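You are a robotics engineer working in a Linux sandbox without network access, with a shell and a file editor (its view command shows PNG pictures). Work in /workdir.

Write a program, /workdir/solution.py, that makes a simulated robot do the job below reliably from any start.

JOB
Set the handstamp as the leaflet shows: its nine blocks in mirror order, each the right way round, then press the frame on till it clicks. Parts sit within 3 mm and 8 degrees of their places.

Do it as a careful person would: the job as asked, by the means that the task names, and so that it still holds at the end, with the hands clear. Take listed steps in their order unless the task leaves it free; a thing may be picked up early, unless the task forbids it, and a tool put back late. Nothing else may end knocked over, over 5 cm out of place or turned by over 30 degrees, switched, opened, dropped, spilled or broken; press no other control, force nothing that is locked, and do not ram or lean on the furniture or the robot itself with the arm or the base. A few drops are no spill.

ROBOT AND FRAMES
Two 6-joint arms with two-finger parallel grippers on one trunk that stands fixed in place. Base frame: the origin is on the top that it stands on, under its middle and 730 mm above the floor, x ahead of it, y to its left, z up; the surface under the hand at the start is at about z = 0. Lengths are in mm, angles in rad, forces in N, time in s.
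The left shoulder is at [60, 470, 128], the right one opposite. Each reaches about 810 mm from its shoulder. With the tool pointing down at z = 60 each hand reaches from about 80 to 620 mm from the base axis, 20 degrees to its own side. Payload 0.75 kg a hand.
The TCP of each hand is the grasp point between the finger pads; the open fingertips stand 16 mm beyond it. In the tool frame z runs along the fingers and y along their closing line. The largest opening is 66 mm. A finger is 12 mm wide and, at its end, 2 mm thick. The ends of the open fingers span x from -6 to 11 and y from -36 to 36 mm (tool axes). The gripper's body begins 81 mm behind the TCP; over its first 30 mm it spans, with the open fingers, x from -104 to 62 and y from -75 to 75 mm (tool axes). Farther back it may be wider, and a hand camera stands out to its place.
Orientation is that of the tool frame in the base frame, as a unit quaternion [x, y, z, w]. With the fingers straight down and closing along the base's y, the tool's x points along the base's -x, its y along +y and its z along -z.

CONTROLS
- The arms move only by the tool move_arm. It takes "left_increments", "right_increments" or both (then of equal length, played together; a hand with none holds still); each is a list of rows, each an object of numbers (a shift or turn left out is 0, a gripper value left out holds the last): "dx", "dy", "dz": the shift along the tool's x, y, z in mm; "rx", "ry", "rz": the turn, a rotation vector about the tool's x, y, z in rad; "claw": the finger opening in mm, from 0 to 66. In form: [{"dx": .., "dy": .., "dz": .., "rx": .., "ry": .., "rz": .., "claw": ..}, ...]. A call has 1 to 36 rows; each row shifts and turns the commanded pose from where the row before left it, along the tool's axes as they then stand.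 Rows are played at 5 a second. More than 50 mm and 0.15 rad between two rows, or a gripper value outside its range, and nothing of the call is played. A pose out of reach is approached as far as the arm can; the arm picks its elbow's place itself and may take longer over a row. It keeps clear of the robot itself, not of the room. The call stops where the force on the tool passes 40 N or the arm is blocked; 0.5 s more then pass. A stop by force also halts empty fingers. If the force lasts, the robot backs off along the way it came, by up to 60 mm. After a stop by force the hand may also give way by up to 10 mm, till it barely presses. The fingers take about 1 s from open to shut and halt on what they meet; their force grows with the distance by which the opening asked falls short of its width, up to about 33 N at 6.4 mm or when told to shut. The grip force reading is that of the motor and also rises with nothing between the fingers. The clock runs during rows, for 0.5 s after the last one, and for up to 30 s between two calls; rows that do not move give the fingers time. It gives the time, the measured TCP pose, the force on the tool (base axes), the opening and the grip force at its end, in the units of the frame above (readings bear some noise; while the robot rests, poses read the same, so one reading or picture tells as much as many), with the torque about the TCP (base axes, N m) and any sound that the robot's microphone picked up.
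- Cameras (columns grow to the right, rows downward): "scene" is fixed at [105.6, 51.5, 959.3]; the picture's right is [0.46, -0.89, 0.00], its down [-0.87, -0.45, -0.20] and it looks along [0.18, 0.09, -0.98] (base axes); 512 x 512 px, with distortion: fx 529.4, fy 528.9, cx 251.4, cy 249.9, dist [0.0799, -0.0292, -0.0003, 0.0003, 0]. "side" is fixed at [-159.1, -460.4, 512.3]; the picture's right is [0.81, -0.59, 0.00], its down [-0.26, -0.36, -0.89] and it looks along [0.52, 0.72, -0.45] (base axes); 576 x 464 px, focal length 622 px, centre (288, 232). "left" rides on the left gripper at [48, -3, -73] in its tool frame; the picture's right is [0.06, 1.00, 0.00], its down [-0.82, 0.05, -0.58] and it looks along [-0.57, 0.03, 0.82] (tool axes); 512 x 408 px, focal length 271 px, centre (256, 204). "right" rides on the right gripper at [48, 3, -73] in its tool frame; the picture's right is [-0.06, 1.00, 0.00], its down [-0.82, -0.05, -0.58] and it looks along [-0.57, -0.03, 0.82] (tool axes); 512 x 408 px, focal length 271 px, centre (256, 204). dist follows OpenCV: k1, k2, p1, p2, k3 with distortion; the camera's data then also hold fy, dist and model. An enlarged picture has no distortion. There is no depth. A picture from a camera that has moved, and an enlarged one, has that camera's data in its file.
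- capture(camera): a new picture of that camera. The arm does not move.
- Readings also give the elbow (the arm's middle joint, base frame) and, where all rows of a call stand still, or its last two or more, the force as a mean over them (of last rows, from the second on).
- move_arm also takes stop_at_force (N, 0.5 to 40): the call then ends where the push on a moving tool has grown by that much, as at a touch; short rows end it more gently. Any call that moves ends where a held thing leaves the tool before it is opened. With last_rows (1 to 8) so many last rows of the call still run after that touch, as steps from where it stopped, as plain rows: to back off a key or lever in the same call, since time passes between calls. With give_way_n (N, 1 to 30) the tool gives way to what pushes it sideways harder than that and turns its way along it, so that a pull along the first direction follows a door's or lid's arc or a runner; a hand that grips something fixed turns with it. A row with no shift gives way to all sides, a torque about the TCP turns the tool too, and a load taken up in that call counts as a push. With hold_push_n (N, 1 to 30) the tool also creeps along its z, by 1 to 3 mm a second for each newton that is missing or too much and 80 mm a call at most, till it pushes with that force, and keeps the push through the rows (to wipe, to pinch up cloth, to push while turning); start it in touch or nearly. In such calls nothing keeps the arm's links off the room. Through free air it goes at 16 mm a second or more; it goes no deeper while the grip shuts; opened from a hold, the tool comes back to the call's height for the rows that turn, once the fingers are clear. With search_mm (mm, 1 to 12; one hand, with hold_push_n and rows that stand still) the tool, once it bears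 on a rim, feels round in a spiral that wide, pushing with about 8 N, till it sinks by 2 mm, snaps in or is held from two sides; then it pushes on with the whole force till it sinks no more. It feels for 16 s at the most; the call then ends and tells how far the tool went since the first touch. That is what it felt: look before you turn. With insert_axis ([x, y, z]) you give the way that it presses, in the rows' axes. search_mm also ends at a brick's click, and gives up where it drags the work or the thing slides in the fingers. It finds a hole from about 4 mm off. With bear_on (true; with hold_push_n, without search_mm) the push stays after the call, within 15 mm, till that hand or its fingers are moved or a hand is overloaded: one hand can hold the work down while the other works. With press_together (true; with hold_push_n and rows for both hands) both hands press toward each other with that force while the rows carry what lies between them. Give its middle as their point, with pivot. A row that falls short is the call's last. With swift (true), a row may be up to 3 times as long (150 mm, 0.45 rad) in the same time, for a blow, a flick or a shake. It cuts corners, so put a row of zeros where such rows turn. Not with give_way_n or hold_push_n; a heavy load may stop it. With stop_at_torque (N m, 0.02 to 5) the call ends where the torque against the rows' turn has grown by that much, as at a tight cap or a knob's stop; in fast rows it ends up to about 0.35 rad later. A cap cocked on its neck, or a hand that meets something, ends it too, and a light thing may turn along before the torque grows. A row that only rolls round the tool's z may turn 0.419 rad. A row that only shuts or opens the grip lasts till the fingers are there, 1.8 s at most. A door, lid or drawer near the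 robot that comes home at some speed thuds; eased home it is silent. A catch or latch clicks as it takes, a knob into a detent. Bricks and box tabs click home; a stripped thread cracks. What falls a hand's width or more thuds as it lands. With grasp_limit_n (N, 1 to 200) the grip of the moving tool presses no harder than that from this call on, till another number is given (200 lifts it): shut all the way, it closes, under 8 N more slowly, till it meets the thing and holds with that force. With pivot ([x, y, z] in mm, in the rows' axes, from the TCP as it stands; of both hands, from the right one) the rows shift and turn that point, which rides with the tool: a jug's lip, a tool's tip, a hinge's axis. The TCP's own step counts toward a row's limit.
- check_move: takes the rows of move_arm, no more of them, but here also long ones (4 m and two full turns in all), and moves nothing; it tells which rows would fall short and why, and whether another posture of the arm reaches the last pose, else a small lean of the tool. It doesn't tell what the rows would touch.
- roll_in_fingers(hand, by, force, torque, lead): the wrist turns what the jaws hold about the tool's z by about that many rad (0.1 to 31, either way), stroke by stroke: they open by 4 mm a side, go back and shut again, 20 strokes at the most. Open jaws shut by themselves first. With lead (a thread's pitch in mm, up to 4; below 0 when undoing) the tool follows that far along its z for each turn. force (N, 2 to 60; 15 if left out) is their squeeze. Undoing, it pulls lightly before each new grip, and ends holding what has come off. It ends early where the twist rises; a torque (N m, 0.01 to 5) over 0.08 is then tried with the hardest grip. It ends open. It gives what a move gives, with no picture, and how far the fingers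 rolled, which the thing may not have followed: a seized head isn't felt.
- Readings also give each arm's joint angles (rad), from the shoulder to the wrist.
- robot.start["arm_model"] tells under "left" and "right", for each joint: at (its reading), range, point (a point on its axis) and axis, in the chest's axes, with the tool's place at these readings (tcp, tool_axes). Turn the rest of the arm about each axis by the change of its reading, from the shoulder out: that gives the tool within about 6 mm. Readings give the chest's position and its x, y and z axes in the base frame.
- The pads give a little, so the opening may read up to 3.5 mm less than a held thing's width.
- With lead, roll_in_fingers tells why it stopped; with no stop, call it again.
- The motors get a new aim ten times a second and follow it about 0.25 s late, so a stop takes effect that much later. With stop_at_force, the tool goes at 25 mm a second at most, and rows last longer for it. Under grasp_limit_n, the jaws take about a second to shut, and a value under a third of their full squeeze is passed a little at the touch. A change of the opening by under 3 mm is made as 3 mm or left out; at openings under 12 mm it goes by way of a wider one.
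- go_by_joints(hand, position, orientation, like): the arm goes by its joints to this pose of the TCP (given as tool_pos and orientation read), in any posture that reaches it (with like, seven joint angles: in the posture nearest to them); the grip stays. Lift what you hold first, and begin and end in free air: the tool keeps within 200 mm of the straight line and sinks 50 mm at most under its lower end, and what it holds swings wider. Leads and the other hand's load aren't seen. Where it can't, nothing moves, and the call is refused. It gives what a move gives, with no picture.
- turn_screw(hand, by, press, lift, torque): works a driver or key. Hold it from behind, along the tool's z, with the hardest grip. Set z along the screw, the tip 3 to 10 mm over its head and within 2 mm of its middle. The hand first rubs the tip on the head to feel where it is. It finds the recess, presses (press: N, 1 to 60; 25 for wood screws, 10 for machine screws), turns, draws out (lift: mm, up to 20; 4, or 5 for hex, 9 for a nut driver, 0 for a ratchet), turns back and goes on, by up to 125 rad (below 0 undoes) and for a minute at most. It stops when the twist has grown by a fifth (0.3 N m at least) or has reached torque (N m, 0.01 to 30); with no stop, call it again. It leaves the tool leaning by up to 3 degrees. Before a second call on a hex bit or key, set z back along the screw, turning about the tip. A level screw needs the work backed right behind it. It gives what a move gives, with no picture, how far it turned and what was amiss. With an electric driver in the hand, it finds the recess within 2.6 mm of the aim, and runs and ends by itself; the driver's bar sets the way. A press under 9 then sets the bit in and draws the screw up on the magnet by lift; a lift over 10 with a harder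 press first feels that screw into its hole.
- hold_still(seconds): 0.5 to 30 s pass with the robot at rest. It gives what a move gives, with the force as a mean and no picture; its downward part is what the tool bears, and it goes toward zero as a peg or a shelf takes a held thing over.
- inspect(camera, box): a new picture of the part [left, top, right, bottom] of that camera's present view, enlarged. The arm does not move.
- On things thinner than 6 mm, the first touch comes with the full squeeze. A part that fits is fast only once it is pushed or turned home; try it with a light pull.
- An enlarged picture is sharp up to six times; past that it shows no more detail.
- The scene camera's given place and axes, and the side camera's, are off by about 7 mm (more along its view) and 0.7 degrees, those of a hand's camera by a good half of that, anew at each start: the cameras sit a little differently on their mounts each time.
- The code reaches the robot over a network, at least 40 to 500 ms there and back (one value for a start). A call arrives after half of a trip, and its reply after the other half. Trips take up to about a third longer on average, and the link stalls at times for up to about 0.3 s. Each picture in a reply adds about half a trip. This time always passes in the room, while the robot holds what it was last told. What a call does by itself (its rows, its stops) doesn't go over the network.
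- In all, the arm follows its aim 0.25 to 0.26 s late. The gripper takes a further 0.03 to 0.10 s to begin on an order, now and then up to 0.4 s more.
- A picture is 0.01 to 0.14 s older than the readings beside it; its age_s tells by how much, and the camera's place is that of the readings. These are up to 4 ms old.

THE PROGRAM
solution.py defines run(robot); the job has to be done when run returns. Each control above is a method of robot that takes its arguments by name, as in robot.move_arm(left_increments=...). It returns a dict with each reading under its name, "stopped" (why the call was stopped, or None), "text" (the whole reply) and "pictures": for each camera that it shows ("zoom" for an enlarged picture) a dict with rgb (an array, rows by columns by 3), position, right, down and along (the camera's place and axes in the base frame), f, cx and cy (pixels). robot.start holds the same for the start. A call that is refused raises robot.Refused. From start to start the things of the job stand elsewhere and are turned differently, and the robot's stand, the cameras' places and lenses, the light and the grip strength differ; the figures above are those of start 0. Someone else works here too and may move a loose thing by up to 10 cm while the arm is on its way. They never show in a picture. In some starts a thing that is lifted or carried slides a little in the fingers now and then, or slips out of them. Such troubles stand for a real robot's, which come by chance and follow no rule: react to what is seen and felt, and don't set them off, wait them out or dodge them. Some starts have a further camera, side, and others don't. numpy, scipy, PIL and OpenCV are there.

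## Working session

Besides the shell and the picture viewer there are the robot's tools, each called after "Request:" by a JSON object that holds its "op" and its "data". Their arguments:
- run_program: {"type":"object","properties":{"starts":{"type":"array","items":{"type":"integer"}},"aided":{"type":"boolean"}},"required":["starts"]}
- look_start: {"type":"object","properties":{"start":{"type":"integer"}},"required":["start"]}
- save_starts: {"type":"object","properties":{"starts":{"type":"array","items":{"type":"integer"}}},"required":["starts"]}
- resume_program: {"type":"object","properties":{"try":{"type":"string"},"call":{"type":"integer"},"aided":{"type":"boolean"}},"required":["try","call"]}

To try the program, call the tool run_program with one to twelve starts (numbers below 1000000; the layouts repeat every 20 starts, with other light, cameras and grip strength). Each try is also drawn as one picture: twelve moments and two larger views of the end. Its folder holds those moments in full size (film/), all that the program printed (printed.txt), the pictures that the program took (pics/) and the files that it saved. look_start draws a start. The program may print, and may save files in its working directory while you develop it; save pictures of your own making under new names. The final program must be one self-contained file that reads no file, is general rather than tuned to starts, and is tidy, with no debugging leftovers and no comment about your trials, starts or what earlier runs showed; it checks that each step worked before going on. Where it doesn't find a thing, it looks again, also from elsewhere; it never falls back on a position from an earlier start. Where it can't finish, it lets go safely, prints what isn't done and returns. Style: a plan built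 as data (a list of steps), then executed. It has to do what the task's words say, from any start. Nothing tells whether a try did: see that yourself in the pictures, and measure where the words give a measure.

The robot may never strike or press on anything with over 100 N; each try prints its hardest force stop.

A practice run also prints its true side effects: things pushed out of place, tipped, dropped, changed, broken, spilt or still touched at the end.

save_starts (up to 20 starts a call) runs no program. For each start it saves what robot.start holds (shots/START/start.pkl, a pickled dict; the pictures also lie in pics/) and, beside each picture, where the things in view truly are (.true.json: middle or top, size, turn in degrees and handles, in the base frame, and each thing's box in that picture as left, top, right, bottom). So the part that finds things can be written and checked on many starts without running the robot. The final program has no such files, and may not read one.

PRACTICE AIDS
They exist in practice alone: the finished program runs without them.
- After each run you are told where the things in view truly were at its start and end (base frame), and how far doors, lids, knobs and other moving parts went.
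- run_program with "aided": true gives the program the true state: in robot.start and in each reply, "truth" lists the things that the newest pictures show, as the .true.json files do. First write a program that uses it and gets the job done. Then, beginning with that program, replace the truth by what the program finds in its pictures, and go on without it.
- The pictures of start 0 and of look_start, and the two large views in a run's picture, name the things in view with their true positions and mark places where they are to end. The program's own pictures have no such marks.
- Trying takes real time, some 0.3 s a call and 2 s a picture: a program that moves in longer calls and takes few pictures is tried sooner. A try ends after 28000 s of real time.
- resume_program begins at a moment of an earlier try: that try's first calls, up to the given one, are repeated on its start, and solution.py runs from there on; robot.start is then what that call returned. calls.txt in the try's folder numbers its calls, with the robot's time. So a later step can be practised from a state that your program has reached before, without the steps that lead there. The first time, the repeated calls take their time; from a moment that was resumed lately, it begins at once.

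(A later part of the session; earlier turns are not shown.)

```bash
cd /workdir && cat src/e_find.py src/g_plan.py
```

```text
# ---------------------------------------------------------------- finding the parts


def turned(xy, yaw):
    return xy @ rot((0, 0, yaw))[:2, :2]


def inside(xy, half):
    return (abs(xy[..., 0]) < half[0]) & (abs(xy[..., 1]) < half[1])


def likeliest(shot, image, plane, halves, marked, unmarked, count):
    """The level poses at which the image is highest on a marked shape, compared to an unmarked one."""
    step = 2.0
    xs, ys = span(halves[0], step), span(halves[1], step)
    flat, seen = shot.flatten(plane, xs, ys, image)
    flat[~seen] = np.median(flat)
    xy, yaws = grid(span(110, step), span(110, step)).reshape(111, 111, 2), np.arange(60) * np.pi / 60
    best, best_yaw = np.full(flat.shape, -np.inf), np.zeros(flat.shape)
    for yaw in yaws:
        def mean(shape):
            mask = shape(turned(xy, yaw)).astype(np.float32)
            return cv2.filter2D(flat, -1, mask / mask.sum(), borderType=cv2.BORDER_REPLICATE)

        score = mean(marked) - np.max([mean(shape) for shape in unmarked], 0)
        best_yaw[score > best] = yaw
        best = np.maximum(best, score)
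    poses = []
    for _ in range(count):
        i, j = np.unravel_index(best.argmax(), best.shape)
        poses.append(plane @ shift(xs[i], ys[j]) @ spin(best_yaw[i, j]))
        best[max(i - 15, 0):i + 16, max(j - 15, 0):j + 16] = -np.inf
    return poses


def beside(half, near, far):
    """The two strips along the long sides of a bar, and the two patches beyond its ends."""
    middle, width = (near + far) / 2, (far - near) / 2
    strips = [lambda p, s=s: inside(p - (0, s * (half[1] + middle)), (half[0], width)) for s in (1, -1)]
    return strips, lambda p: inside(abs(p) - (half[0] + middle, 0), (width, half[1]))


def holder_candidates(shot):
    grey = np.log(shot.image[..., 2] + 12) - np.log(shot.image[..., 0] + 12) + 0.5 * np.log(shot.image[..., 2] + 12)
    strips, ends = beside(HOLDER, 3, 12)
    return likeliest(shot, grey, shift(280, 0, HOLDER_Z), (260, 360), lambda p: inside(p, HOLDER),
                     [lambda p: strips[0](p) | ends(p), lambda p: strips[1](p) | ends(p)], 4)


def frame_candidates(shot, plane, halves):
    dark = -np.log(shot.image[..., 0].clip(max=np.percentile(shot.image[..., 0], 45)) + 12)
    strips, ends = beside(FRAME, 2, 9)
    return likeliest(shot, dark, plane, halves, lambda p: inside(p, FRAME) & ~inside(p, WINDOW),
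                     [lambda p, s=s: s(p) | ends(p) | inside(p, np.subtract(WINDOW, 3)) for s in strips], 4)


def standardised(rows):
    return unit(rows - rows.mean(-1, keepdims=True)).astype(np.float32)


class GlyphReader:
    """Finds upright blocks in a picture by the red glyphs on their pale tops."""

    STEP = 0.5

    def __init__(self):
        self.patch = grid(span(9, self.STEP), span(9, self.STEP))
        self.patch = self.patch[np.linalg.norm(self.patch, axis=1) < 9]
        self.kinds = [(glyph, yaw) for glyph in GLYPHS for yaw in np.arange(72) * np.pi / 36]
        self.templates = standardised(np.array([
            (0.5 + (STROKE - stroke_distance(glyph, turned(self.patch, yaw))) / 0.8).clip(0, 1)
            for glyph, yaw in self.kinds]))

    def read(self, shot, plane, halves):
        """Each glyph's best (score, block pose) within so many mm of a pose at the height of the soles."""
        plane = plane @ shift(z=GLYPH_TOP - 0.4)
        xs, ys = span(halves[0] + 8, self.STEP), span(halves[1] + 8, self.STEP)
        log = np.log(shot.image + 12)
        red = np.minimum(redness(shot.image), 2 * (log[..., 0] - log[..., 1])).clip(0)
        flat, seen = shot.flatten(plane, xs, ys, red)
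        blobs = cv2.GaussianBlur((flat - np.median(flat[seen]) - 0.2).clip(0) * seen, (0, 0), 4 / self.STEP,
                                 borderType=cv2.BORDER_CONSTANT)
        peaks = np.argwhere((blobs == cv2.dilate(blobs, np.ones((25, 25)))) & (blobs > 0.012))
        shifts, found = grid(span(4, 0.5), span(4, 0.5)), {}
        for i, j in peaks[np.argsort(-blobs[tuple(peaks.T)])[:30]]:
            places = (xs[i], ys[j]) + shifts
            pixels = shot.pixel(apply(plane, np.pad(places[:, None] + self.patch, ((0, 0), (0, 0), (0, 1)))))
            if not shot.shows(pixels[len(shifts) // 2]).all():
                continue
            scores = standardised(shot.read(pixels, red)) @ self.templates.T
            place, kind = np.unravel_index(scores.argmax(), scores.shape)
            glyph, yaw = self.kinds[kind]
            if scores.max() > found.get(glyph, (0.6,))[0]:
                found[glyph] = (scores.max(), plane @ shift(*places[place], 0.4 - GLYPH_TOP) @ spin(yaw))
        return found


class Bench:
    """Where the parts lie, as the scene camera shows them."""

    def __init__(self, robot, reader):
        self.camera, self.reader = Camera(robot, "scene"), reader
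        self.holder, self.frame, self.blocks, self.seated = None, None, {}, set()

    @property
    def board(self):
        return self.holder @ BOARD_ON_HOLDER

    def obstacles(self, apart_from):
        """The solids that a hand has to keep clear of, with the space behind the board where the leaflet leans."""
        solids = placed(self.holder, HOLDER_SOLIDS + [slab((PIN_X + PIN_RADIUS, STEM[1]), 0, ROW_TOP)])
        solids += placed(self.board, [np.array([[0, -0.9, 0.43, -0.9 * (BOARD[1] + 25)]])])
        for glyph, T in self.blocks.items():
            solids += placed(T, BLOCK_SOLIDS) * (glyph != apart_from)
        if self.frame is not None and apart_from != "frame":
            solids += placed(self.frame, FRAME_SOLIDS)
        return solids

    def survey(self):
        """Finds all parts anew. A block counts as seated till it shows elsewhere."""
        row = self.read_row() if self.seated else {}
        if not any(self.in_pocket(glyph, T, 2.5) for glyph, T in row.items()):
            self.holder = self.find_holder()
            row = self.read_row()
        self.blocks = {**row, **self.find_blocks()}
        self.seated -= {glyph for glyph, T in self.blocks.items() if not self.in_pocket(glyph, T, 6)}
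        self.blocks = {glyph: T for glyph, T in self.blocks.items() if glyph not in self.seated}
        self.frame = self.find_frame()

    def in_pocket(self, glyph, T, within):
        off = inv(self.holder @ shift(POCKET_X.get(glyph, 1000))) @ T
        return norm(off[:2, 3]) < within and (abs(off[0, 0]) if glyph in SAME_BOTH_WAYS else off[0, 0]) > 0.96

    def find_holder(self):
        model, whole = holder_model(self.seated, PALE, pockets=False), self.camera.take()

        def colour(T, ys):
            patch = whole.flatten(T @ shift(z=BOARD_Z - HOLDER_Z), span(300, 10), ys)[0]
            return np.median(np.log(patch + 12), axis=(0, 1))

        for guess in holder_candidates(whole):
            shot = self.camera.take(around(guess, (105, 35)))
            rough = sweep(shot, model, guess, grid(span(8, 1), span(5, 1), (-20, 0, 20)), span(0.04, 0.02))
            seen = fit([shot], model, rough, (4, 4, 15, 0.01, 0.01, 0.04), (2, 1.2, 0.8))
            if seen.found > 0.8:
                # The board reaches far out behind the holder only; in doubt, the holder faces the robot.
                T = shot.at_level(seen.pose, HOLDER_Z)
                return min((T, T @ spin(np.pi)), key=lambda way: norm(
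                    colour(way, np.arange(75, 166, 10)) - colour(way, span(45, 5))) - 0.2 * way[0, 1])
        raise Setback("the holder is not found")

    def find_blocks(self):
        found = {}
        for x, y in grid(span(296, 148), (-65, 65)):
            tile = self.board @ shift(x, y)
            shot = self.camera.take(around(tile, (84, 76), 0, GLYPH_TOP))
            for glyph, (score, T) in self.reader.read(shot, tile, (84, 76)).items():
                over = shot.on_plane(shot.pixel(apply(T, (0, 0, GLYPH_TOP))), self.holder @ shift(z=ROW_TOP))
                if score > found.get(glyph, (0,))[0] and not inside(over, HOLDER):
                    found[glyph] = (score, T)
        return {glyph: T for glyph, (_, T) in found.items()}

    def read_row(self):
        """The upright blocks on the holder."""
        soles = self.holder @ shift(z=-POCKET[2])
        found = self.reader.read(self.camera.take(around(soles, (95, 25), 0, GLYPH_TOP)), soles, HOLDER)
        return {glyph: T for glyph, (_, T) in found.items()}

    def find_frame(self):
        model = frame_model()
        for guess in frame_candidates(self.camera.take(), self.board @ shift(z=FRAME[2]), np.subtract(BOARD, 10)):
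            guess = at_height(guess, BOARD_Z)
            shot = self.camera.take(around(guess, (105, 35)))
            rough = sweep(shot, model, guess, grid(span(12, 1), span(6, 1), [0]), span(0.06, 0.02))
            seen = fit([shot], model, rough, (4, 4, 3, 0.005, 0.005, 0.04), (2, 1.2, 0.8))
            if seen.found > 0.55 and not inside(apply(inv(self.holder), seen.pose[:3, 3]), CRADLE):
                return shot.at_level(seen.pose, BOARD_Z)
        return None
# ---------------------------------------------------------------- the plan

PLAN = [
    ("get the hands ready", Job.prepare),
    ("find the holder and the parts", Job.survey),
    ("find the holder with each hand", Job.true_arms),
    *((f"set block {glyph}", Job.set_block, glyph) for glyph in TEXT),
    ("check the row", Job.check_row),
    ("lay the frame on", Job.lay_frame),
    ("press the frame till it clicks", Job.press_frame),
    ("check the stamp with the hands clear", Job.check_row),
]
TRIES = 5


def run(robot):
    """Goes through the plan; after a setback it looks again and takes up what is still to do."""
    job, setbacks = Job(robot), collections.Counter()
    while True:
        try:
            for title, step, *arguments in PLAN:
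                step(job, *arguments)
            print("The stamp is set and its frame has clicked on.")
            return
        except (Setback, robot.Refused) as trouble:
            print(f"{title}: {trouble}")
            setbacks[title] += 1
        try:
            job.let_go()
        except (Setback, robot.Refused) as trouble:
            print(f"letting go: {trouble}")
        if setbacks[title] >= TRIES:
            titles = [step[0] for step in PLAN]
            print("Not done: " + "; ".join(titles[titles.index(title):]))
            return
```

```bash
cd /workdir && sed -n 1,330p src/f_job.py
```

```text
# ---------------------------------------------------------------- the job

TRAVEL_Z = 135.0
PAD_X = 3.0
FINGERTIPS = np.array([PAD_X, 0, TIP_Z])
TURNS = (0.0, np.pi, np.pi / 2, -np.pi / 2)
PITCHES = (0.0, 0.2, -0.13, -0.26, 0.4)
FRAME_GRIPS = (-34, -42, -50, -26, 0, 25)   # best is where the camera looks straight down on the window's end


def pinch(x, height, yaw=0.0, pitch=0.0):
    """The tool's pose on a part, with the fingertips at this place of it; pitch leans it to its camera's side."""
    height += 4 * abs(pitch)
    return shift(x, 0, height) @ spin(yaw) @ DOWNWARD @ pose(turn=rot((0, -pitch, 0))) @ pose(-FINGERTIPS)


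def pitch_cost(pitch):
    """Leaning away from the camera is the worse, as it hides a block's side."""
    return 300 * pitch if pitch > 0 else -500 * pitch


def width_in(grip):
    """The width of a block's stem between the fingers."""
    return 2 * STEM[int(abs(grip[1, 1]) > 0.5)]


def aim(arm, part, relative, pivot=FINGERTIPS):
    """The reading at which the tool will stand so on a level part that it sees from its present pose.

    The tool truly leans against its reading, so the part seems to lean; the way to it is turned back by that.
    """
    here, wanted = arm.tool[:3, 3], part @ relative
    lean = rot(np.cross(part[:3, 2], UP))
    return arm.chain.eased(pose(here + lean @ (wanted[:3, 3] - here), wanted[:3, :3]), pivot)


def offset(T):
    return np.r_[T[:3, 3], rotvec(T)]


def strain(arm, tool):
    """What it costs the arm to come down to this pose: nothing while its swing has room, inf out of reach."""
    low, high = (arm.chain.posture(T) for T in (tool, at_height(tool, TRAVEL_Z)))
    if low is None or high is None or low[0] > Chain.SWING + 0.025:
        return np.inf
    return 8000 * max(low[0] + 0.012 - Chain.SWING, 0)


def reaches(arm, tool):
    return strain(arm, tool) < np.inf


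def cheapest(options, otherwise):
    """Of options that begin with their cost, the rest of the best one."""
    best = min(options, key=lambda option: option[0], default=[np.inf])
    if best[0] == np.inf:
        raise Setback(otherwise)
    return best[1:]


class Slid(Setback):
    """The part has moved in the fingers."""


class Job:
    def __init__(self, robot):
        self.link, self.reader = Link(robot), GlyphReader()
        self.arms = [Arm(self.link, side) for side in ("left", "right")]
        self.bench = Bench(robot, self.reader)
        self.holder_for = {}    # the holder's pose as each arm sees it
        self.trued = {}         # the holder's pose on the bench when each arm last found it
        self.blocked = []       # grips to which the fingers did not get down
        self.working = None     # the arm that is out over the board
        self.load = None        # what that arm holds: a glyph or "frame"
        self.held = None        # the pose of that part in the tool's axes
        self.prepared = self.laid = self.clicked = False

    # ------------------------------------------------------------ getting about

    def home(self, arm):
        return pose(arm.chain.shoulder + (240, 0, 110)) @ DOWNWARD

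    def take_turn(self, arm):
        """Parks the arm that worked last, unless it is this one."""
        if self.working not in (None, arm):
            self.lift(self.working)
            self.working.move(self.home(self.working))
        self.working = arm

    def lift(self, arm):
        if arm.tool[2, 3] < TRAVEL_Z - 10:
            arm.move(at_height(arm.tool, TRAVEL_Z), pace=15)

    def travel(self, arm, goal, claw=None):
        """Goes to the place above the goal, over the top of everything."""
        self.take_turn(arm)
        self.lift(arm)
        arm.move(at_height(goal, TRAVEL_Z), claw)

    def for_arm(self, arm, T):
        """Where this arm finds a pose that the scene camera gave."""
        return shift(*(self.holder_for[arm] - self.bench.holder)[:2, 3]) @ T

    def clearance(self, part, tool, opening):
        """How far the hand stays from other things; less where it has met something before."""
        met = sum(norm((tool - T)[:2, 3]) < 25 and abs(tool[:3, 1] @ T[:3, 1]) > 0.9 for T in self.blocked)
        return room_at(apply(tool, hand_points(opening)), self.bench.obstacles(part)).min().clip(max=30 - 27 * bool(met)) - 2 * met

    # ------------------------------------------------------------ looking with the hand's camera

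    def fit_holder(self, arm, guess, reach, rolls):
        """Finds the holder by its outline, then fits its pockets too, beginning at each of these rolls."""
        seated, shot, fits = self.bench.seated, arm.look(), []
        outline = holder_model(seated, GREY, pockets=False, sides=True, glyphs=seated)
        top, whole = holder_model(seated, GREY, pockets=False, glyphs=seated), holder_model(seated, glyphs=seated)
        rough = sweep(shot, outline, guess, grid(span(reach, 2), span(reach, 2), span(reach / 4, reach / 4)),
                      span(reach / 160, 0.04), arm.fingers, blur=1.5, most=160)
        rough = fit([shot], outline, rough, (6, 6, 10, 1e-4, 0.06, 0.06), (8, 6, 4, 2, 1), arm.fingers).pose
        shots = self.look_along(arm, rough, -10, ROW_TOP * bool(seated))
        for roll in rolls:
            start = fit(shots, top, rough @ pose(turn=rot((roll, 0, 0))), (6, 6, 10, 1e-4, 0.05, 0.06), (4, 2, 1),
                        arm.fingers).pose
            fits.append(fit(shots, whole, start, (6, 6, 10, 0.03, 0.03, 0.06), (2, 1.2, 0.7, 0.5), arm.fingers))
        best = max(f.found for f in fits)
        return next(f for f in fits if f.found > best - 0.05)

    def sight_holder(self, arm):
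        """Corrects the arm's kinematics by the holder, seen first from across it and then along it."""
        holder, arm.chain.zero = self.bench.holder, arm.given.zero.copy()
        spots = sorted(grid(span(135, 15), (0, 15, 30)), key=lambda spot: abs(spot[0]) + 3 * spot[1])
        for yaw, reach, rolls in ((np.pi / 2, 40, span(0.15, 0.025)), (0, 8, (0, 0.04, -0.04, 0.08, -0.08))):
            places = (at_height(holder @ shift(*spot) @ pinch(0, 0, yaw), TRAVEL_Z) for spot in spots)
            for place in [T for T in places if strain(arm, T) == 0][:12:4]:
                self.travel(arm, place, claw=66)
                seen = self.fit_holder(arm, holder, reach, rolls)
                if seen.found > (0.65 if self.bench.seated else 0.8):
                    break
            else:
                raise Setback(f"the {arm.side} camera does not find the holder")
            # From across, the holder's roll shows too poorly to be of use.
            roll = rotvec(inv(levelled(seen.pose)) @ seen.pose)[0] * bool(yaw)
            holder = arm.true_up(seen.pose @ pose(turn=rot((-roll, 0, 0))), self.bench.holder)
        self.holder_for[arm] = holder
        self.trued[arm] = self.bench.holder

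    def sight_block(self, arm, glyph, guess, reach):
        """The pose of this block, if it shows within reach of the guess."""
        for half in (reach, reach + 15):
            shot = arm.look(around(guess, (half + 12,) * 2, 0, GLYPH_TOP))
            found = self.reader.read(shot, guess, (half + 5,) * 2)
            if glyph in found:
                break
        else:
            raise Setback(f"block {glyph} is not where it was")
        rough = found[glyph][1]
        if glyph in SAME_BOTH_WAYS and rough[:3, 0] @ guess[:3, 0] < 0:
            rough = rough @ spin(np.pi)
        seen = fit([shot], block_model(glyph, PALE), rough, (5, 5, 10, 0.04, 0.04, 0.1), (2, 1.4, 0.9, 0.5),
                   arm.fingers + placed(self.holder_for[arm], HOLDER_SOLIDS))
        if seen.red < 0.4:
            raise Setback(f"block {glyph} is not seen clearly")
        return seen.pose

    def sight_frame(self, arm, guess, reach):
        """The pose of the frame, if it shows within reach of the guess."""
        model, shot = frame_model(), arm.look(around(guess, np.add(FRAME, reach)))
        rough = sweep(shot, model, guess, grid(span(reach, reach / 15), span(reach, reach / 15), (-4, 0, 4)),
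                      span(reach / 100, reach / 600), arm.fingers, blur=max(0.6, reach / 25), most=160)
        seen = fit([shot], model, rough, (6, 6, 6, 0.02, 0.04, 0.05), (4, 3, 2, 1, 0.6), arm.fingers)
        if seen.found < 0.55:
            raise Setback("the frame is not where it was")
        return seen.pose

    def look_along(self, arm, part, low, high):
        """Enlarged pictures of a long part, piece by piece."""
        tool, cuts = inv(part) @ arm.tool, np.linspace(-92, 92, 4)
        if tool[0, 0] < -0.5:
            near = max(tool[0, 3] - 50, -85)
            cuts = near + (92 - near) * np.array([0, 0.25, 0.55, 1])
        return [arm.look(apply(part, grid((a, b), (-22, 22), (low, high)))) for a, b in zip(cuts, cuts[1:])]

    def gauge(self, arm, slid=False):
        """Measures how the part sits in the fingers, searching widely if it has slid or does not show as expected."""
        guess, frame = arm.tool @ self.held, self.load == "frame"
        if arm.opening < (28 if frame else 8):
            raise Setback("the part has slipped out of the fingers")
        model, closing = frame_model() if frame else block_model(self.load, PALE), inv(self.held)[:3, 1]
        model.middle = apply(inv(self.held), FINGERTIPS - 3 * UP)
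        slack = np.r_[2 - abs(closing), 0.015 + 0.07 * abs(closing)]

        def measure(rough):
            shots = self.look_along(arm, rough, -5, 15) if frame else [
                arm.look(around(rough, (16, 16), -4, GLYPH_TOP + 4))]
            return fit(shots, model, rough, slack, (3, 2, 1, 0.6, 0.4), arm.fingers)

        seen = Fit(guess) if slid else measure(guess)
        if seen.found < 0.8:
            shot = arm.look(None if frame else around(guess, (22, 22), -10, GLYPH_TOP + 8))
            rough = sweep(shot, model, guess, grid(span(9, 0.6), [0], span(9, 0.6)) @ inv(self.held)[:3, :3].T,
                          span(0.5, 0.025 if frame else 0.05), arm.fingers, axis=closing)
            seen = max(seen, measure(rough), key=lambda f: f.found)
        if seen.found < (0.68 if seen.red > 0.85 else 0.78):
            raise Setback("the part is not held as it should be")
        self.held = inv(arm.tool) @ seen.pose

    def sight_pocket(self, arm, search=0.0):
        """The held block's shift and turn from the mouth of its pocket."""
        holder, x, block = self.holder_for[arm], POCKET_X[self.load], arm.tool @ self.held
        model = holder_model(self.bench.seated, glyphs=[glyph for glyph in self.bench.seated if POCKET_X[glyph] < x])
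        shot = arm.look(np.vstack([around(holder @ shift(x - 14), (24, 21)), around(block, (8, 10), 0, GLYPH_TOP)]))
        seen = fit([shot], glyph_model(self.load), block, (3, 3, 0.01, 0.001, 0.001, 0.001), (3, 1.5, 0.8, 0.5),
                   arm.fingers)
        if seen.red < 0.6 or norm((seen.pose - block)[:3, 3]) > 0.45:
            raise Slid(f"block {self.load} has moved in the fingers")
        screens, starts, seen = arm.fingers + placed(block, BLOCK_SOLIDS, 0.7), [holder], Fit(holder)
        if search:
            shifts = grid(span(search, 0.7), span(search, 0.7), span(4, 2))
            starts = [sweep(shot, model, holder, shifts, screens=screens), holder]
        for start in starts + [holder @ shift(*step) for step in grid(span(search + 2, 2), [0], (0, 3, -3))]:
            other = fit([shot], model, holder, (4, 4, 4, 0.02, 0.01, 0.03), (2, 1.2, 0.7, 0.5), screens, start, (x, 0, 0))
            seen = other if other.found > seen.found + 0.06 else seen
            if seen.found > 0.78:
                break
        if seen.found < 0.62:
            self.trued.pop(arm)
            raise Setback(f"the {arm.side} camera does not find the pocket")
        self.holder_for[arm] = seen.pose
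        return offset(inv(seen.pose @ shift(x)) @ block)

    def is_seated(self, arm, glyph):
        """Looks from above whether the block stands down in its pocket, and notes that."""
        soles = self.holder_for[arm] @ shift(POCKET_X[glyph], 0, -POCKET[2])
        top = shift(z=GLYPH_TOP)
        off = offset(inv(soles @ top) @ self.sight_block(arm, glyph, soles, 8) @ top)
        # One that stands higher shows farther from the camera, which is surer than its measured height.
        eye = (inv(soles @ top) @ arm.tool @ arm.mount)[:3, 3]
        shows_at = off[:2] + (off - np.r_[eye, 0, 0, 0])[:2] * off[2] / (eye[2] - off[2])
        if norm(shows_at) < 4.5 and shows_at @ unit(eye[:2]) > -2.5 and off[2] < 7 and abs(off[5]) < 0.14:
            self.bench.seated.add(glyph)
            del self.bench.blocks[glyph]
        return glyph in self.bench.seated

    def sight_row(self, arm, shots, screens, search=0.0):
        holder, model = self.holder_for[arm], row_model()
        rough = holder
        if search:
            rough = sweep(shots[1], model, holder, grid(span(search, 0.7), span(search, 0.7), span(4, 2)),
                          span(0.02, 0.02), screens)
        seen = fit(shots, model, holder, (4, 4, 3, 0.005, 0.01, 0.03), (2, 1.2, 0.7, 0.5), screens, rough)
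        if seen.red < 0.5:
            self.trued.pop(arm)
            raise Setback(f"the {arm.side} camera does not find the row of blocks")
        self.holder_for[arm] = seen.pose

    def sight_window(self, arm, way, search=0.0):
        """The held frame's shift and turn from the top of the holder."""
        frame = arm.tool @ self.held
        shots = self.look_along(arm, self.holder_for[arm] @ way, 5, 30 + 5 * search)
        seen = fit(shots, frame_model(), frame, (1, 1, 1, 0.003, 0.03, 0.02), (1.2, 0.7, 0.5),
                   arm.fingers + placed(self.holder_for[arm], ROW_SOLIDS, 0.7))
        if seen.found < 0.75 or norm(gap(frame, seen.pose)[3:]) > 0.03:
            raise Slid("the frame has moved in the fingers")
        self.held = inv(arm.tool) @ seen.pose
        self.sight_row(arm, shots, arm.fingers + placed(seen.pose, FRAME_SOLIDS, 0.3), search)
        return offset(inv(self.holder_for[arm] @ way) @ seen.pose)

    # ------------------------------------------------------------ choosing arms, grips and places

    def setting_costs(self, arm, glyph):
        """The pitches with which this arm can bring a block to its pocket, and what each costs."""
        pocket = self.holder_for[arm] @ shift(POCKET_X[glyph])
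        costs = {pitch: strain(arm, pocket @ pinch(0, 12, 0, pitch)) for pitch in PITCHES}
        return {pitch: cost + pitch_cost(pitch) for pitch, cost in costs.items() if cost < np.inf}

    def plan_block(self, glyph):
        """The arm and the grip for a block, and whether they take it straight to its pocket."""
        block, options = self.bench.blocks[glyph], []
        for arm in self.arms:
            setting = self.setting_costs(arm, glyph)
            for yaw, pitch in itertools.product(TURNS, PITCHES):
                direct = yaw in TURNS[:1 + (glyph in SAME_BOTH_WAYS)] and pitch in setting
                cost = setting[pitch] if direct else 450 + 200 * (yaw in TURNS[2:]) + pitch_cost(pitch)
                cost += strain(arm, self.for_arm(arm, block) @ pinch(0, 12, yaw, pitch))
                cost += 0.3 * norm(block[:3, 3] - arm.chain.shoulder)
                for height in (12, 17) if cost < np.inf else ():
                    grip = pinch(0, height, yaw, pitch)
                    tight = max(3 - self.clearance(glyph, block @ grip, width_in(grip) + 8), 0)
                    options.append((cost + 400 * tight + 25 * height, arm, grip, direct))
        return cheapest(options, f"block {glyph} is out of reach")

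    def free_spot(self, arm, glyph, grip):
        """Where to stand a block so that it can be taken straight to its pocket."""
        spots = apply(self.bench.board, grid(span(300, 10), np.arange(-100, 71, 10), [0]))
        room = room_at(spots + 5 * UP, self.bench.obstacles(glyph))
        setter, pitch = cheapest([(cost, other, pitch) for other in self.arms
                                  for pitch, cost in self.setting_costs(other, glyph).items()] + [(1e6, arm, 0)], "")
        takers = ((arm, grip), (setter, pinch(0, 12, 0, pitch)))
        far = np.max([np.linalg.norm(spots - other.chain.shoulder, axis=1) for other, _ in takers], 0)
        for spot in spots[np.argsort(0.05 * abs(far - 400) + (far - 540).clip(0) - room.clip(max=45))[:80]]:
            for yaw in TURNS:
                T = pose(spot) @ spin(yaw_of(self.bench.holder) + yaw)
                if all(self.clearance(glyph, T @ hold, 26) > 8 and strain(other, self.for_arm(other, T) @ hold) == 0
                       for other, hold in takers):
                    return T
        raise Setback(f"there is no room to put block {glyph} down")

    def ways_on(self, xs, height):
        """The cost, arm, grip and way round of the ways to bring a hand onto the frame on the holder."""
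        for arm, x, yaw, pitch in itertools.product(self.arms, xs, TURNS[:2], (0.0, 0.2, 0.4)):
            grip = pinch(x, height, 0, pitch)
            cost = strain(arm, self.holder_for[arm] @ spin(yaw) @ grip) + pitch_cost(pitch) + 5 * abs(x - xs[0])
            if cost < np.inf:
                yield cost, arm, grip, spin(yaw)

    def plan_frame(self):
        """The arm, the grip, the frame's pose for that grip, and its way round on the holder."""
        options = []
        for (cost, arm, grip, way), yaw in itertools.product(self.ways_on(FRAME_GRIPS, 2), TURNS[:2]):
            frame, holder = self.bench.frame @ spin(yaw), self.bench.holder @ way
            cost += strain(arm, self.for_arm(arm, frame) @ grip) + 150 * abs(yaw_of(inv(holder) @ frame))
            cost += max(norm((T @ grip)[:3, 3] - arm.chain.shoulder) for T in (frame, holder))
            tight = max(4 - self.clearance("frame", frame @ grip, 48), 0)
            options.append((cost + 100 * tight, arm, grip, frame, way))
        return cheapest(options, "the frame is out of reach")

    # ------------------------------------------------------------ picking up and putting down

    def look_for(self, arm, guess, grip, opening, sight):
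        """The pose of a part as it shows from high above its grip, or failing that from nearby."""
        above = guess @ grip @ shift(z=(guess @ grip)[2, 3] - TRAVEL_Z)
```

```bash
cd /workdir && sed -n 330,900p src/f_job.py
```

```text
        above = guess @ grip @ shift(z=(guess @ grip)[2, 3] - TRAVEL_Z)
        places = [above, guess @ grip] + [above @ shift(*aside) for aside in ((25, 0), (0, 20), (0, -20))]
        for place in [T for T in places if reaches(arm, T)][:3]:
            self.travel(arm, place, claw=opening)
            try:
                part = sight(guess, 25)
            except Setback:
                continue
            if norm((part - guess)[:2, 3]) < 22 and abs(yaw_of(inv(guess) @ part)) < 0.3:
                return part
            break
        raise Setback("the part is not where it was")

    def pick(self, arm, name, guess, grip, opening, force, sight):
        """Brings the open fingers down to their grip on a part, looking where it is on the way, and lifts it."""
        guess = self.for_arm(arm, guess)
        part = self.look_for(arm, guess, grip, opening, sight)
        arm.move(aim(arm, part, shift(z=30) @ grip), pace=15)
        part = sight(part, 10)
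        for _ in range(6):
            arm.approach(aim(arm, part, shift(z=18) @ grip))
            part = sight(part, 8)
            off = (inv(part) @ arm.tool @ inv(grip))[:3, 3]
            if norm(off[:2]) < 1.3:
                break
        if norm(off[:2]) > 2.5:
            raise Setback("the fingers do not get over the part")
        level = arm.tool[2, 3] - off[2]
        arm.sink(arm.chain.forward(arm.aimed)[0][2, 3] - level)
        for _ in range(2):
            if arm.tool[2, 3] > level + 1.5 and arm.push < 8:
                arm.sink(0.8 * (arm.tool[2, 3] - level))
        if arm.tool[2, 3] > level + 4:
            self.blocked.append(guess @ grip)
            raise Setback("the fingers do not get down beside the part")
        arm.grip(0, force)
        self.load, self.held = name, inv(grip)
        if not opening - 16 < arm.opening < opening - 5:
            self.release(arm)
            raise Setback("the fingers missed the part")
        arm.rise(25, learn=False)
        self.gauge(arm)

    def release(self, arm):
        arm.grip(min(max(arm.opening, 14) + 9, 66))
        self.load = None
        arm.rise(25, learn=False)

    def put_down(self, arm, spot):
        """Lowers the held part onto the board till it bears there, and lets go."""
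        spot = self.for_arm(arm, spot)
        self.travel(arm, spot @ inv(self.held))
        try:
            self.gauge(arm)
        finally:
            goal = spot @ shift(z=12) @ inv(self.held)
            arm.move(shift(z=10) @ goal, pace=15)
            arm.approach(goal)
            for _ in range(8):
                height, push = arm.tool[2, 3], arm.push
                arm.sink(3)
                if height - arm.tool[2, 3] < 1.2 and arm.push > max(push + 1.5, 5):
                    break
            self.release(arm)

    def fit_in(self, arm, place, sight, top, margins, levels):
        """Lines the held part up just above the top of what takes it, and lowers it through the levels.

        place gives the pose that the part's heights count from, sight its shift and turn from there;
        margins tells from that how much of the play it uses up.
        """
        def hover(height, descent, bias):
            goal = aim(arm, place(), shift(*bias, top + height) @ inv(self.held), self.held[:3, 3])
            arm.approach(goal, descent, -place()[:3, 0])

        sight(6)
        hover(20, 20, (0, 0))
        sight(3)
        bias, landings = np.zeros(2), 0
        for attempt in range(24):
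            hover(3.3, 10, bias)
            off = start = sight(0)
            if norm(off[:2] - bias) > 4.5:
                raise Setback("the part does not line up with its place")
            if margins(off - np.r_[bias, 0, 0, 0, 0]) > 0.5 + 0.03 * attempt:
                continue
            for level in levels:
                arm.sink(off[2] - level)
                off = sight(0)
                if off[2] > level + 2.5 and arm.push < 6:
                    arm.sink(off[2] - level)
                    off = sight(0)
                if off[2] > level + 2.5:
                    break
            else:
                return off[2]
            landings += 1
            bias = ((start - off)[:2] * 0.6 * (landings < 3)).clip(-0.6, 0.6)
            bias += turned(np.array([0.2 + 0.13 * landings, 0]), 2.4 * landings)
            arm.rise(top + 8 - off[2], learn=False)
        raise Setback("the part does not go into its place")

    def bring(self, arm, place, *fitting):
        """Carries the held part to its place and fits it in, measuring it anew where it slides on the way."""
        for _ in range(5):
            self.travel(arm, place() @ inv(self.held))
            try:
                return self.fit_in(arm, place, *fitting)
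            except Slid:
                self.lift(arm)
                asides = [shift(*self.bench.holder[:2, 1] * y) @ arm.tool for y in (45, -45, 0)]
                arm.move(next((T for T in asides if reaches(arm, T)), arm.tool))
                self.gauge(arm, True)
                self.check_hold()
        raise Setback("the part keeps sliding in the fingers")

    def check_hold(self):
        tips, pitch = apply(inv(self.held), FINGERTIPS), np.arctan2(-self.held[0, 2], -self.held[2, 2])
        low, high = (-1, 6) if self.load == "frame" else (9.5, 20)
        if not -0.33 < pitch < 0.55 or not low < tips[2] < high:
            raise Setback("the part sits badly in the fingers")

    def let_go(self):
        """Puts down what a hand still holds, and draws the hands back."""
        arm = self.working
        if self.load and arm.opening < 8:
            self.load = None
        if self.load == "frame":
            self.put_down(arm, max((self.bench.frame @ spin(yaw) for yaw in TURNS[:2]),
                                   key=lambda T: T[:3, 0] @ (arm.tool @ self.held)[:3, 0]))
        elif self.load:
            self.put_down(arm, self.free_spot(arm, self.load, inv(self.held)))
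        self.take_turn(None)

    # ------------------------------------------------------------ the steps

    def prepare(self):
        """Parks both arms and has each camera find its own fingers."""
        for arm in self.arms * (not self.prepared):
            arm.anchor()
            arm.move(self.home(arm), claw=36)
            for nudge in ((0, 0, -40), (-50, 0, -40), (0, 60, -60), (40, -40, -60), (0, 0, 0)):
                if arm.find_fingers():
                    break
                arm.move(shift(*nudge) @ self.home(arm))
            else:
                raise Setback(f"the {arm.side} camera does not show its fingers clearly")
        self.prepared = True

    def survey(self):
        self.take_turn(None)
        self.bench.survey()

    def true_arms(self):
        for arm in self.arms[::-1]:
            if arm not in self.trued or norm((self.trued[arm] - self.bench.holder)[:3]) > 3:
                self.sight_holder(arm)

    def set_block(self, glyph):
        for _ in range(4):
            if glyph in self.bench.seated:
                return
            if glyph not in self.bench.blocks:
                raise Setback(f"block {glyph} is not found")
            arm, grip, direct = self.plan_block(glyph)
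            if self.bench.in_pocket(glyph, self.bench.blocks[glyph], 6):
                self.travel(arm, self.for_arm(arm, self.bench.blocks[glyph]) @ grip, claw=23)
                if self.is_seated(arm, glyph):
                    return
            spot = None if direct else self.free_spot(arm, glyph, grip)
            self.pick(arm, glyph, self.bench.blocks[glyph], grip, width_in(grip) + 8, 20,
                      lambda guess, reach: self.sight_block(arm, glyph, guess, reach))
            if direct:
                return self.seat_block(arm, glyph)
            self.put_down(arm, spot)
            self.bench.blocks[glyph] = spot
        raise Setback(f"block {glyph} cannot be brought to its pocket")

    def seat_block(self, arm, glyph):
        def pocket():
            return self.holder_for[arm] @ shift(POCKET_X[glyph])

        if self.held[0, 0] > 0:
            self.held = self.held @ spin(np.pi)
        self.check_hold()
        height = self.bring(arm, pocket, lambda search: self.sight_pocket(arm, search), 0.0,
                            lambda off: max(abs(off[:2]) + abs(off[5]) * np.array(FOOT[1::-1])), (-4.5,))
        arm.sink(height + POCKET[2] + 0.3)
        self.release(arm)
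        if not self.is_seated(arm, glyph):
            raise Setback(f"block {glyph} does not stand in its pocket")

    def check_row(self):
        self.survey()
        if self.bench.seated != set(TEXT):
            raise Setback("the row does not read as it should")

    def lay_frame(self):
        if self.laid:
            return
        if self.bench.frame is None:
            raise Setback("the frame is not found")
        arm, grip, frame, way = self.plan_frame()
        self.travel(arm, self.holder_for[arm] @ way @ grip, claw=48)
        self.sight_row(arm, self.look_along(arm, self.holder_for[arm] @ way, 0, 20), arm.fingers, 7)
        self.pick(arm, "frame", frame, grip, 48, 200, lambda guess, reach: self.sight_frame(arm, guess, reach))
        self.check_hold()
        self.bring(arm, lambda: self.holder_for[arm] @ way, lambda search: self.sight_window(arm, way, search), ROW_TOP,
                   lambda off: max(0.6 * abs(off[0]), abs(off[1]) + 64 * abs(off[5])), (ROW_TOP - 6.5, FRAME_REST))
        self.release(arm)
        self.laid, self.bench.frame = True, None

    def press_frame(self):
        """Presses with a fingertip on each of the frame's rails."""
        for x in (0, -40, 40):
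            options = [(cost + 100 * norm(gap(arm.tool, self.bench.holder @ way @ press)[3:])
                        + 100 * (arm is not self.working), arm, press, way)
                       for cost, arm, press, way in self.ways_on([x], FRAME_REST + FRAME[2])]
            if self.clicked or not options:
                continue
            arm, press, way = cheapest(options, "the frame is out of reach")
            self.travel(arm, self.holder_for[arm] @ way @ press, claw=24)
            self.sight_row(arm, self.look_along(arm, self.holder_for[arm] @ way, 0, 20), arm.fingers, 6)
            for height in (20, 5):
                arm.approach(aim(arm, self.holder_for[arm] @ way, shift(z=height) @ press))
                self.sight_row(arm, self.look_along(arm, self.holder_for[arm] @ way, 0, 20), arm.fingers, 3)
            for _ in range(24):
                free = arm.sink(2.5)
                self.clicked = any(sound in self.link.sounds[-1] for sound in ("snap", "click"))
                if self.clicked or not free or arm.push > 38:
                    break
            arm.rise(30, learn=False)
        if not self.clicked:
            raise Setback("the frame does not click")
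```

```bash
cd /workdir && python3 build.py && cat debug.py hooks.py drop.py st.py xs.py && cat dev.py
```

```text
# ================================================================ DEBUG LAYER
import sys, pickle, traceback, time
np.set_printoptions(precision=2, suppress=True, linewidth=200)
LOG = open("log.txt", "w")
STATE = {"clock": 0, "call": 0, "truth": {}, "n": 0, "fits": []}
def log(*a):
    print("%6.1f c%d" % (STATE["clock"], STATE["call"]), *a, file=LOG, flush=True)
def p6(T):
    return np.r_[T[:3, 3], np.degrees(rotvec(T))]
NAMES={'retaining frame':'frame','letter m block':'M','letter i block':'I','letter n block':'N','letter t block':'T','figure four block':'4','figure seven block':'7','figure two block':'2','figure three block':'3','figure eight block':'8','letter k block':'K','letter a block':'A','figure six block':'6'}
KNOWN = ("stopped", "clock", "text", "pictures", "truth")
class Spy:
    def __init__(s, robot):
        s.r = robot; s.start = robot.start; s.Refused = robot.Refused
        s.rec = open("replies.pkl", "wb")
    def __getattr__(s, name):
        def f(**kw):
            r = getattr(s.r, name)(**kw); STATE["call"] += 1
            STATE["clock"] = r.get("clock", STATE["clock"])
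            for t in r.get("truth") or ():
                now = np.r_[t["centre"], t.get("yaw", 0), t.get("tilt", 0)]; old = STATE["truth"].get(t["name"])
                if old is not None and abs(now - old).max() > 1.5: log("TRUTH" if NAMES.get(t["name"], t["name"]) != getattr(getattr(PLAN, "job", None), "load", None) else "truth", NAMES.get(t["name"], t["name"]), now)
                if old is None or abs(now - old).max() > 1.5: STATE["truth"][t["name"]] = now
            if r.get("stopped"): log("STOPPED", name, r["stopped"])
            for k in r:
                if name != "inspect" and k not in KNOWN and not k.startswith(("left_", "right_", "chest", "stop", "left joints", "right joints")): log("KEY", k, str(r[k])[:200])
            pickle.dump((name, kw, r), s.rec); s.rec.flush()
            return r
        return f
_fit = fit
def fit(shots, model, guess, slack, reaches, screens=(), start=None, middle=None):
    F = _fit(shots, model, guess, slack, reaches, screens, start, middle)
    for k, s in enumerate(shots):
        if not hasattr(s, "im"):
            s.im = s.image.astype(np.uint8)[..., ::-1].copy(); s.name = "f%04d.jpg" % (STATE["call"] - len(shots) + 1 + k); s.n = 0
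        for u in edges_in_view(s, model, F.pose, screens)[1]:
            cv2.circle(s.im, tuple(int(v) for v in (u - .5) * 16), 10, [(0, 255, 0), (255, 255, 0), (0, 255, 255)][s.n % 3], -1, cv2.LINE_AA, 4)
        cv2.imwrite(s.name, s.im); s.n += 1
    STATE["fits"].append("%s:%.2f/%.2f/%d" % (sys._getframe(1).f_code.co_name[-8:], F.found, F.red, F.count))
    return F
def wrap_method(cls, name, after=None, before=None):
    inner = getattr(cls, name, None)
    if inner is None: return
    def f(self, *a, **k):
        short = [x.side[0] if isinstance(x, Arm) else round(float(x), 1) if isinstance(x, float) else x for x in a if isinstance(x, (Arm, str, int, float))]
        if before: log(">", name, *short)
        try:
            r = inner(self, *a, **k)
        except Setback as e:
            if not getattr(e, "told", 0): log("SETBACK", name, e, " ".join(STATE["fits"])); STATE["fits"] = []; e.told = 1
            raise
        if after:
            log(" ", name, *short, after(self, r, *a), " ".join(STATE["fits"])); STATE["fits"] = []
        return r
    setattr(cls, name, f)
import base64, zlib
def snapshot(job, index):
    sides = {arm: arm.side for arm in job.arms}
    state = {k: v for k, v in vars(job).items() if k not in ("link", "arms", "bench", "reader")}
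    state["bench"] = {k: v for k, v in vars(job.bench).items() if k not in ("camera", "reader")}
    state["holder_for"] = {sides[a]: T for a, T in job.holder_for.items()}; state["trued"] = {sides[a]: T for a, T in job.trued.items()}; state["working"] = sides.get(job.working)
    arms = [{**{k: v for k, v in vars(a).items() if isinstance(v, (np.ndarray, float, int, type(None)))}, "zero": a.chain.zero} for a in job.arms]
    pickle.dump((index, state, arms, {k: v for k, v in job.link.readings.items() if k not in ("pictures", "arm_model")}), open("state%04d.pkl" % STATE["call"], "wb"))
RESUMED = pickle.loads(zlib.decompress(base64.b64decode(RESUME))) if RESUME else None
_init = Job.__init__
def init(job, robot):
    _init(job, robot)
    if RESUMED:
        index, state, arms, readings = RESUMED[1]
        by = {a.side: a for a in job.arms}
        state["holder_for"] = {by[k]: T for k, T in state["holder_for"].items()}; state["trued"] = {by[k]: T for k, T in state["trued"].items()}; state["working"] = by.get(state["working"])
        vars(job.bench).update(state.pop('bench')); vars(job).update(state); job.link.readings = readings
        for a, d in zip(job.arms, arms):
            a.chain.zero = d.pop("zero"); vars(a).update(d)
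        PLAN.first = index
    PLAN.job = job
Job.__init__ = init
class Plan(list):
    first = 0
    def __iter__(s):
        first, s.first = s.first, 0
        for i in range(first, len(s)):
            snapshot(s.job, i); yield (s[i][0], getattr(Job, s[i][1].__name__), *s[i][2:])
exec(HOOKS)
PLAN = Plan(PLAN)
_run = run
def run(robot):
    t0 = time.time()
    try:
        spy = Spy(robot)
        if RESUMED:
            spy.start = RESUMED[0]; STATE["call"] = RESUMED[2]
        pickle.dump(("start", {}, spy.start), spy.rec)
        _run(spy)
    except Exception:
        log(traceback.format_exc()); print(traceback.format_exc()[-150:])
    log("END real %.0f" % (time.time() - t0))
for n in ("set_block", "pick", "put_down", "seat_block", "lay_frame", "press_frame", "let_go", "check_row", "prepare", "true_arms"): wrap_method(Job, n, before=True)
def o6(v): return v * np.repeat([1, 57.3], 3)
wrap_method(Arm, "find_fingers", lambda s, r: (bool(r), p6(s.mount)[:3]))
wrap_method(Job, "sight_holder", lambda s, r, arm: p6(spin(np.pi/2) @ s.holder_for[arm]))
wrap_method(Bench, "survey", lambda s, r: "H %s seated %s | %s | F %s" % (p6(s.holder)[[0, 1, 5]], "".join(g for g in TEXT if g in s.seated), " ".join("%s%s" % (g, p6(T)[[0, 1, 5]].round().astype(int).tolist()) for g, T in s.blocks.items()), None if s.frame is None else p6(s.frame)[[0, 1, 5]]))
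wrap_method(Job, "sight_block", lambda s, r, arm, g, guess, reach: "d %s tip %s" % (p6(inv(guess) @ r)[[0, 1, 2, 5]], p6(inv(r) @ arm.tool @ inv(pinch(0, 0)))))
wrap_method(Job, "sight_frame", lambda s, r, arm, guess, reach: "d %s tip %s" % (p6(inv(guess) @ r)[[0, 1, 2, 5]], p6(inv(r) @ arm.tool @ inv(pinch(0, 0)))))
wrap_method(Job, "gauge", lambda s, r, *a: "held %s" % p6(inv(s.held) @ inv(pinch(0, 0))))
wrap_method(Job, "sight_pocket", lambda s, r, arm, *a: "off %s H %s" % (o6(r), p6(spin(np.pi/2) @ s.holder_for[arm] @ shift(POCKET_X[s.load]))))
wrap_method(Job, "sight_row", lambda s, r, arm, *a: "H %s" % p6(spin(np.pi/2) @ s.holder_for[arm]))
wrap_method(Job, "sight_window", lambda s, r, arm, *a: "OFF %s held %s" % (o6(r), p6(inv(s.held) @ inv(pinch(0, 0)))))
wrap_method(Job, "plan_block", lambda s, r, g: "%s %s %s clear %.1f" % (r[0].side, p6(r[1] @ inv(pinch(0, 0)))[[2, 4, 5]], r[2], s.clearance(g, s.bench.blocks[g] @ r[1], width_in(r[1]) + 8)))
wrap_method(Job, "plan_frame", lambda s, r: "%s %s %s %s" % (r[0].side, p6(r[1] @ inv(pinch(0, 0)))[[0, 4]], p6(r[2])[5], p6(r[3])[5]))
wrap_method(Job, "free_spot", lambda s, r, *a: p6(r)[[0, 1, 5]])
wrap_method(Arm, "grip", lambda s, r, *a: (s.opening, s.reading("finger_force")))
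wrap_method(Arm, "approach", lambda s, r, goal, *a: "miss %s" % o6(gap(goal, s.tool)))
wrap_method(Arm, "sink", lambda s, r, *a: "%s F %s" % (s.tool[:3, 3], s.reading("ft_force")))
wrap_method(Arm, "true_up", lambda s, r, seen, known: "seen %s zero %s" % (p6(inv(known) @ seen), (1000 * (s.chain.zero - s.given.zero)).round()))
wrap_method(Job, "fit_holder", lambda s, r, arm, g, *a: (STATE.update(fits=[]), "%.2f %s" % (r.found, p6(inv(g) @ r.pose)))[1])
def drop_test(job, glyph):
    rng = np.random.default_rng(ord(glyph) + int(abs(job.bench.holder[1, 3])))
    arm, grip, direct = job.plan_block(glyph)
    job.pick(arm, glyph, job.bench.blocks[glyph], grip, width_in(grip) + 8, 20, lambda guess, reach: job.sight_block(arm, glyph, guess, reach))
    job.lift(arm); here = arm.tool; goal = job.holder_for[arm] @ shift(POCKET_X[glyph]); t = 1.0 if glyph in "N7" else rng.uniform(0.1, 0.8)
    mid = shift(*((goal - here)[:2, 3] * t)) @ here
    if reaches(arm, mid): arm.move(mid)
    far = shift(*(unit((goal - here)[:2, 3]) * 30 * (t < 1)), -20 * (t == 1)) @ arm.tool
    arm.move(far if reaches(arm, far) else arm.tool, claw=19, pace=8); job.load = None; arm.grip(30)
    name = [k for k, v in NAMES.items() if v == glyph][0]; job.take_turn(None); job.bench.camera.take()
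    now = STATE["truth"][name]; log("DROP", glyph, round(t, 2), now)
    for arm in sorted(job.arms, key=lambda a: norm(a.chain.shoulder - now[:3])):
        T = shift(now[0], now[1], 0) @ spin(rng.uniform(-1, 1) - np.pi / 2) @ pinch(0, 0)
        if reaches(arm, T @ shift(z=-60)):
            job.travel(arm, T, claw=23); arm.look(around(shift(*now[:3]), (37, 37), -12, 12)); log("LOOK", glyph, arm.side); break
    job.survey()
Job.drop_test = drop_test
PLAN[3:] = [("drop " + g, drop_test, g) for g in TEXT] + [("end", Job.survey)]
TRIES = 1
import sys,re,glob
for d in sys.argv[1:]:
  for f in sorted(glob.glob(f'/workdir/runs/{d}*/log.txt')):
    L=[l for l in open(f)];print(f.split('/')[-2],L[-1].strip())
    cur=None;rows=[]
    for l in L:
        w=l.split()
        if len(w)<4: continue
        if w[2]=='>' and w[3] in('pick','lay_frame','press_frame'): cur={'n':' '.join(w[3:6]),'c':w[1],'app':0,'hov':0,'sink':0,'f':[],'ev':[],'g':[],'b':[]};rows.append(cur)
        if cur is None:
            if w[2] in('SETBACK','STOPPED','KEY'): print('  ',l.strip()[:130])
            continue
        if w[2]=='approach':
            if w[3]=='10': cur['hov']+=1
            elif w[3]=='miss': cur['app']+=1
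        if w[2]=='sink': cur['sink']+=1
        if w[2]=='sight_pocket': cur['f'].append(float(w[-1].split(':')[1].split('/')[0]))
        if w[2] in('sight_block','sight_frame'): cur['b'].append(float(w[-1].split(':')[1].split('/')[0]))
        if w[2]=='gauge':
            v=re.search(r'held \[(.*?)\]',l).group(1).split();cur['g'].append('(%.1f %.1f p%.0f %s)'%(float(v[0]),float(v[2]),float(v[4]),w[-1].split(':')[-1][:4] if ':' in w[-1] else ''))
        if w[2]=='put_down' or w[3]=='put_down': cur['ev'].append('relay')
        if w[2] in('SETBACK','STOPPED','KEY'): cur['ev'].append(w[1]+' '+' '.join(w[3:])[:70])
        if w[2]=='TRUTH' and w[3] not in cur['n'].split()[-1:]: cur['ev'].append(w[1]+' '+' '.join(w[3:]))
    for r in rows: print('  %-5s %-13s a%d h%d s%d'%(r['c'],r['n'],r['app'],r['hov'],r['sink']),'b%.2f'%min(r['b']) if r['b'] else '','p%.2f-%.2f'%(min(r['f']),max(r['f'])) if r['f'] else '',*r['g'],' | '.join(r['ev'])[:260])
import sys,re
from dev import *
def grab(run,calls):
    f=open(glob.glob(f'runs/{run}*')[0]+'/replies.pkl','rb');out=[]
    for i in range(max(calls)+1):
        n,kw,r=pickle.load(f)
        if i in calls:
            p=glob.glob(f'runs/{run}*')[0]+'/f%04d.jpg'%i
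            out.append(label(cv2.imread(p) if os.path.exists(p) else r['pictures']['zoom']['rgb'][...,::-1].copy(),'%s c%d'%(run[-3:],i),45))
    return out
if __name__=='__main__':
    ims=[]
    for a in sys.argv[3:]:
        run,cs=a.split(':');run=run.replace('/','_start');ims+=grab(run,[int(c) for c in cs.split(',')])
    mont(ims,'v/a.png',int(sys.argv[1]),int(sys.argv[2]))
import glob,pickle,json,sys,os
for f in sorted(glob.glob('/workdir/src/*.py')): exec(compile(open(f).read(),f,'exec'))
from mont import mont
np.set_printoptions(precision=2,suppress=True,linewidth=200)
def draw(shot,model,T,screens=(),im=None,col=(0,255,0),gain=1.0):
    im=np.clip(shot.image*gain,0,255).astype(np.uint8)[...,::-1].copy() if im is None else im
    for u in edges_in_view(shot,model,T,screens)[1]: cv2.circle(im,tuple(int(v) for v in (u-.5)*16),12,col,-1,cv2.LINE_AA,4)
    return im
def label(im,t,y=20): cv2.putText(im,t,(4,y),0,0.55,(0,255,255),1,cv2.LINE_AA); return im
def tool_of(r,side): return pose(r[side+'_tool_pos'],Rotation.from_quat(r[side+'_orientation']).as_matrix())
NAMES={'letter m block':'M','letter i block':'I','letter n block':'N','letter t block':'T','figure four block':'4','figure seven block':'7','figure two block':'2','figure three block':'3','figure eight block':'8','letter k block':'K','letter a block':'A','figure six block':'6'}
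def replies(run):
    f=open(glob.glob(f'/workdir/runs/{run}*')[0]+'/replies.pkl','rb');out=[]
    try:
        while 1: out.append(pickle.load(f))
    except EOFError: return out
class Fake:
    def __init__(s,start): s.start=start
def joint_log(run,side,a,b):
    R=replies(run);L=Link(Fake(R[0][2]));arm=Arm(L,side);cmd=None
    for i,(n,kw,r) in enumerate(R[1:],1):
        if 'clock' in r: L.readings=r
        if n=='go_by_joints' and kw['hand']==side: cmd=pose(kw['position'],Rotation.from_quat(kw['orientation']).as_matrix())
        if n=='move_arm' and side+'_increments' in kw:
            for w in kw[side+'_increments']: cmd=cmd@pose([w.get(k,0) for k in('dx','dy','dz')],rot([w.get(k,0) for k in('rx','ry','rz')]))
            if a<=i<=b:
                q=arm.joints;c=arm.given.inverse(cmd,q);print(i,r['clock'],len(kw[side+'_increments']),'q',(q*1000).round(1),'c-q',((c-q)*1000).round(1),np.array(r[side+'_tool_pos']))
class Replay:
    def __init__(s,run,state=None):
        s.dir=glob.glob(f'/workdir/runs/{run}*')[0];s.R=replies(run)
        calls=sorted(int(f[-8:-4]) for f in glob.glob(s.dir+'/state*.pkl'));s.first=calls[0]
        s.job=Job(Fake(s.R[0][2]));s.by={a.side[0]:a for a in s.job.arms}
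        if state is not None: s.load(state)
    def load(s,call):
        index,state,arms,readings=pickle.load(open(s.dir+'/state%04d.pkl'%call,'rb'))
        state['holder_for']={s.by[k[0]]:T for k,T in state['holder_for'].items()};state['working']=None;state['trued']={s.by[k[0]]:T for k,T in state.get('trued',{}).items()}
        vars(s.job.bench).update(state.pop('bench'));vars(s.job).update(state)
        for a,d in zip(s.job.arms,arms): a.chain.zero=d.pop('zero');vars(a).update(d)
    def shot(s,call):
        i=call-s.first;n,kw,r=s.R[i]
        s.job.link.readings=next(x[2] for x in s.R[i::-1] if 'clock' in x[2])
        sh=Shot(r['pictures']['zoom']);arm=s.by.get(kw['camera'][0]) if kw['camera'] in('left','right') else None
        if arm: sh.pose=arm.tool@arm.mount
        return sh,arm
def p6(T): return np.r_[T[:3,3],np.degrees(rotvec(T))]
```

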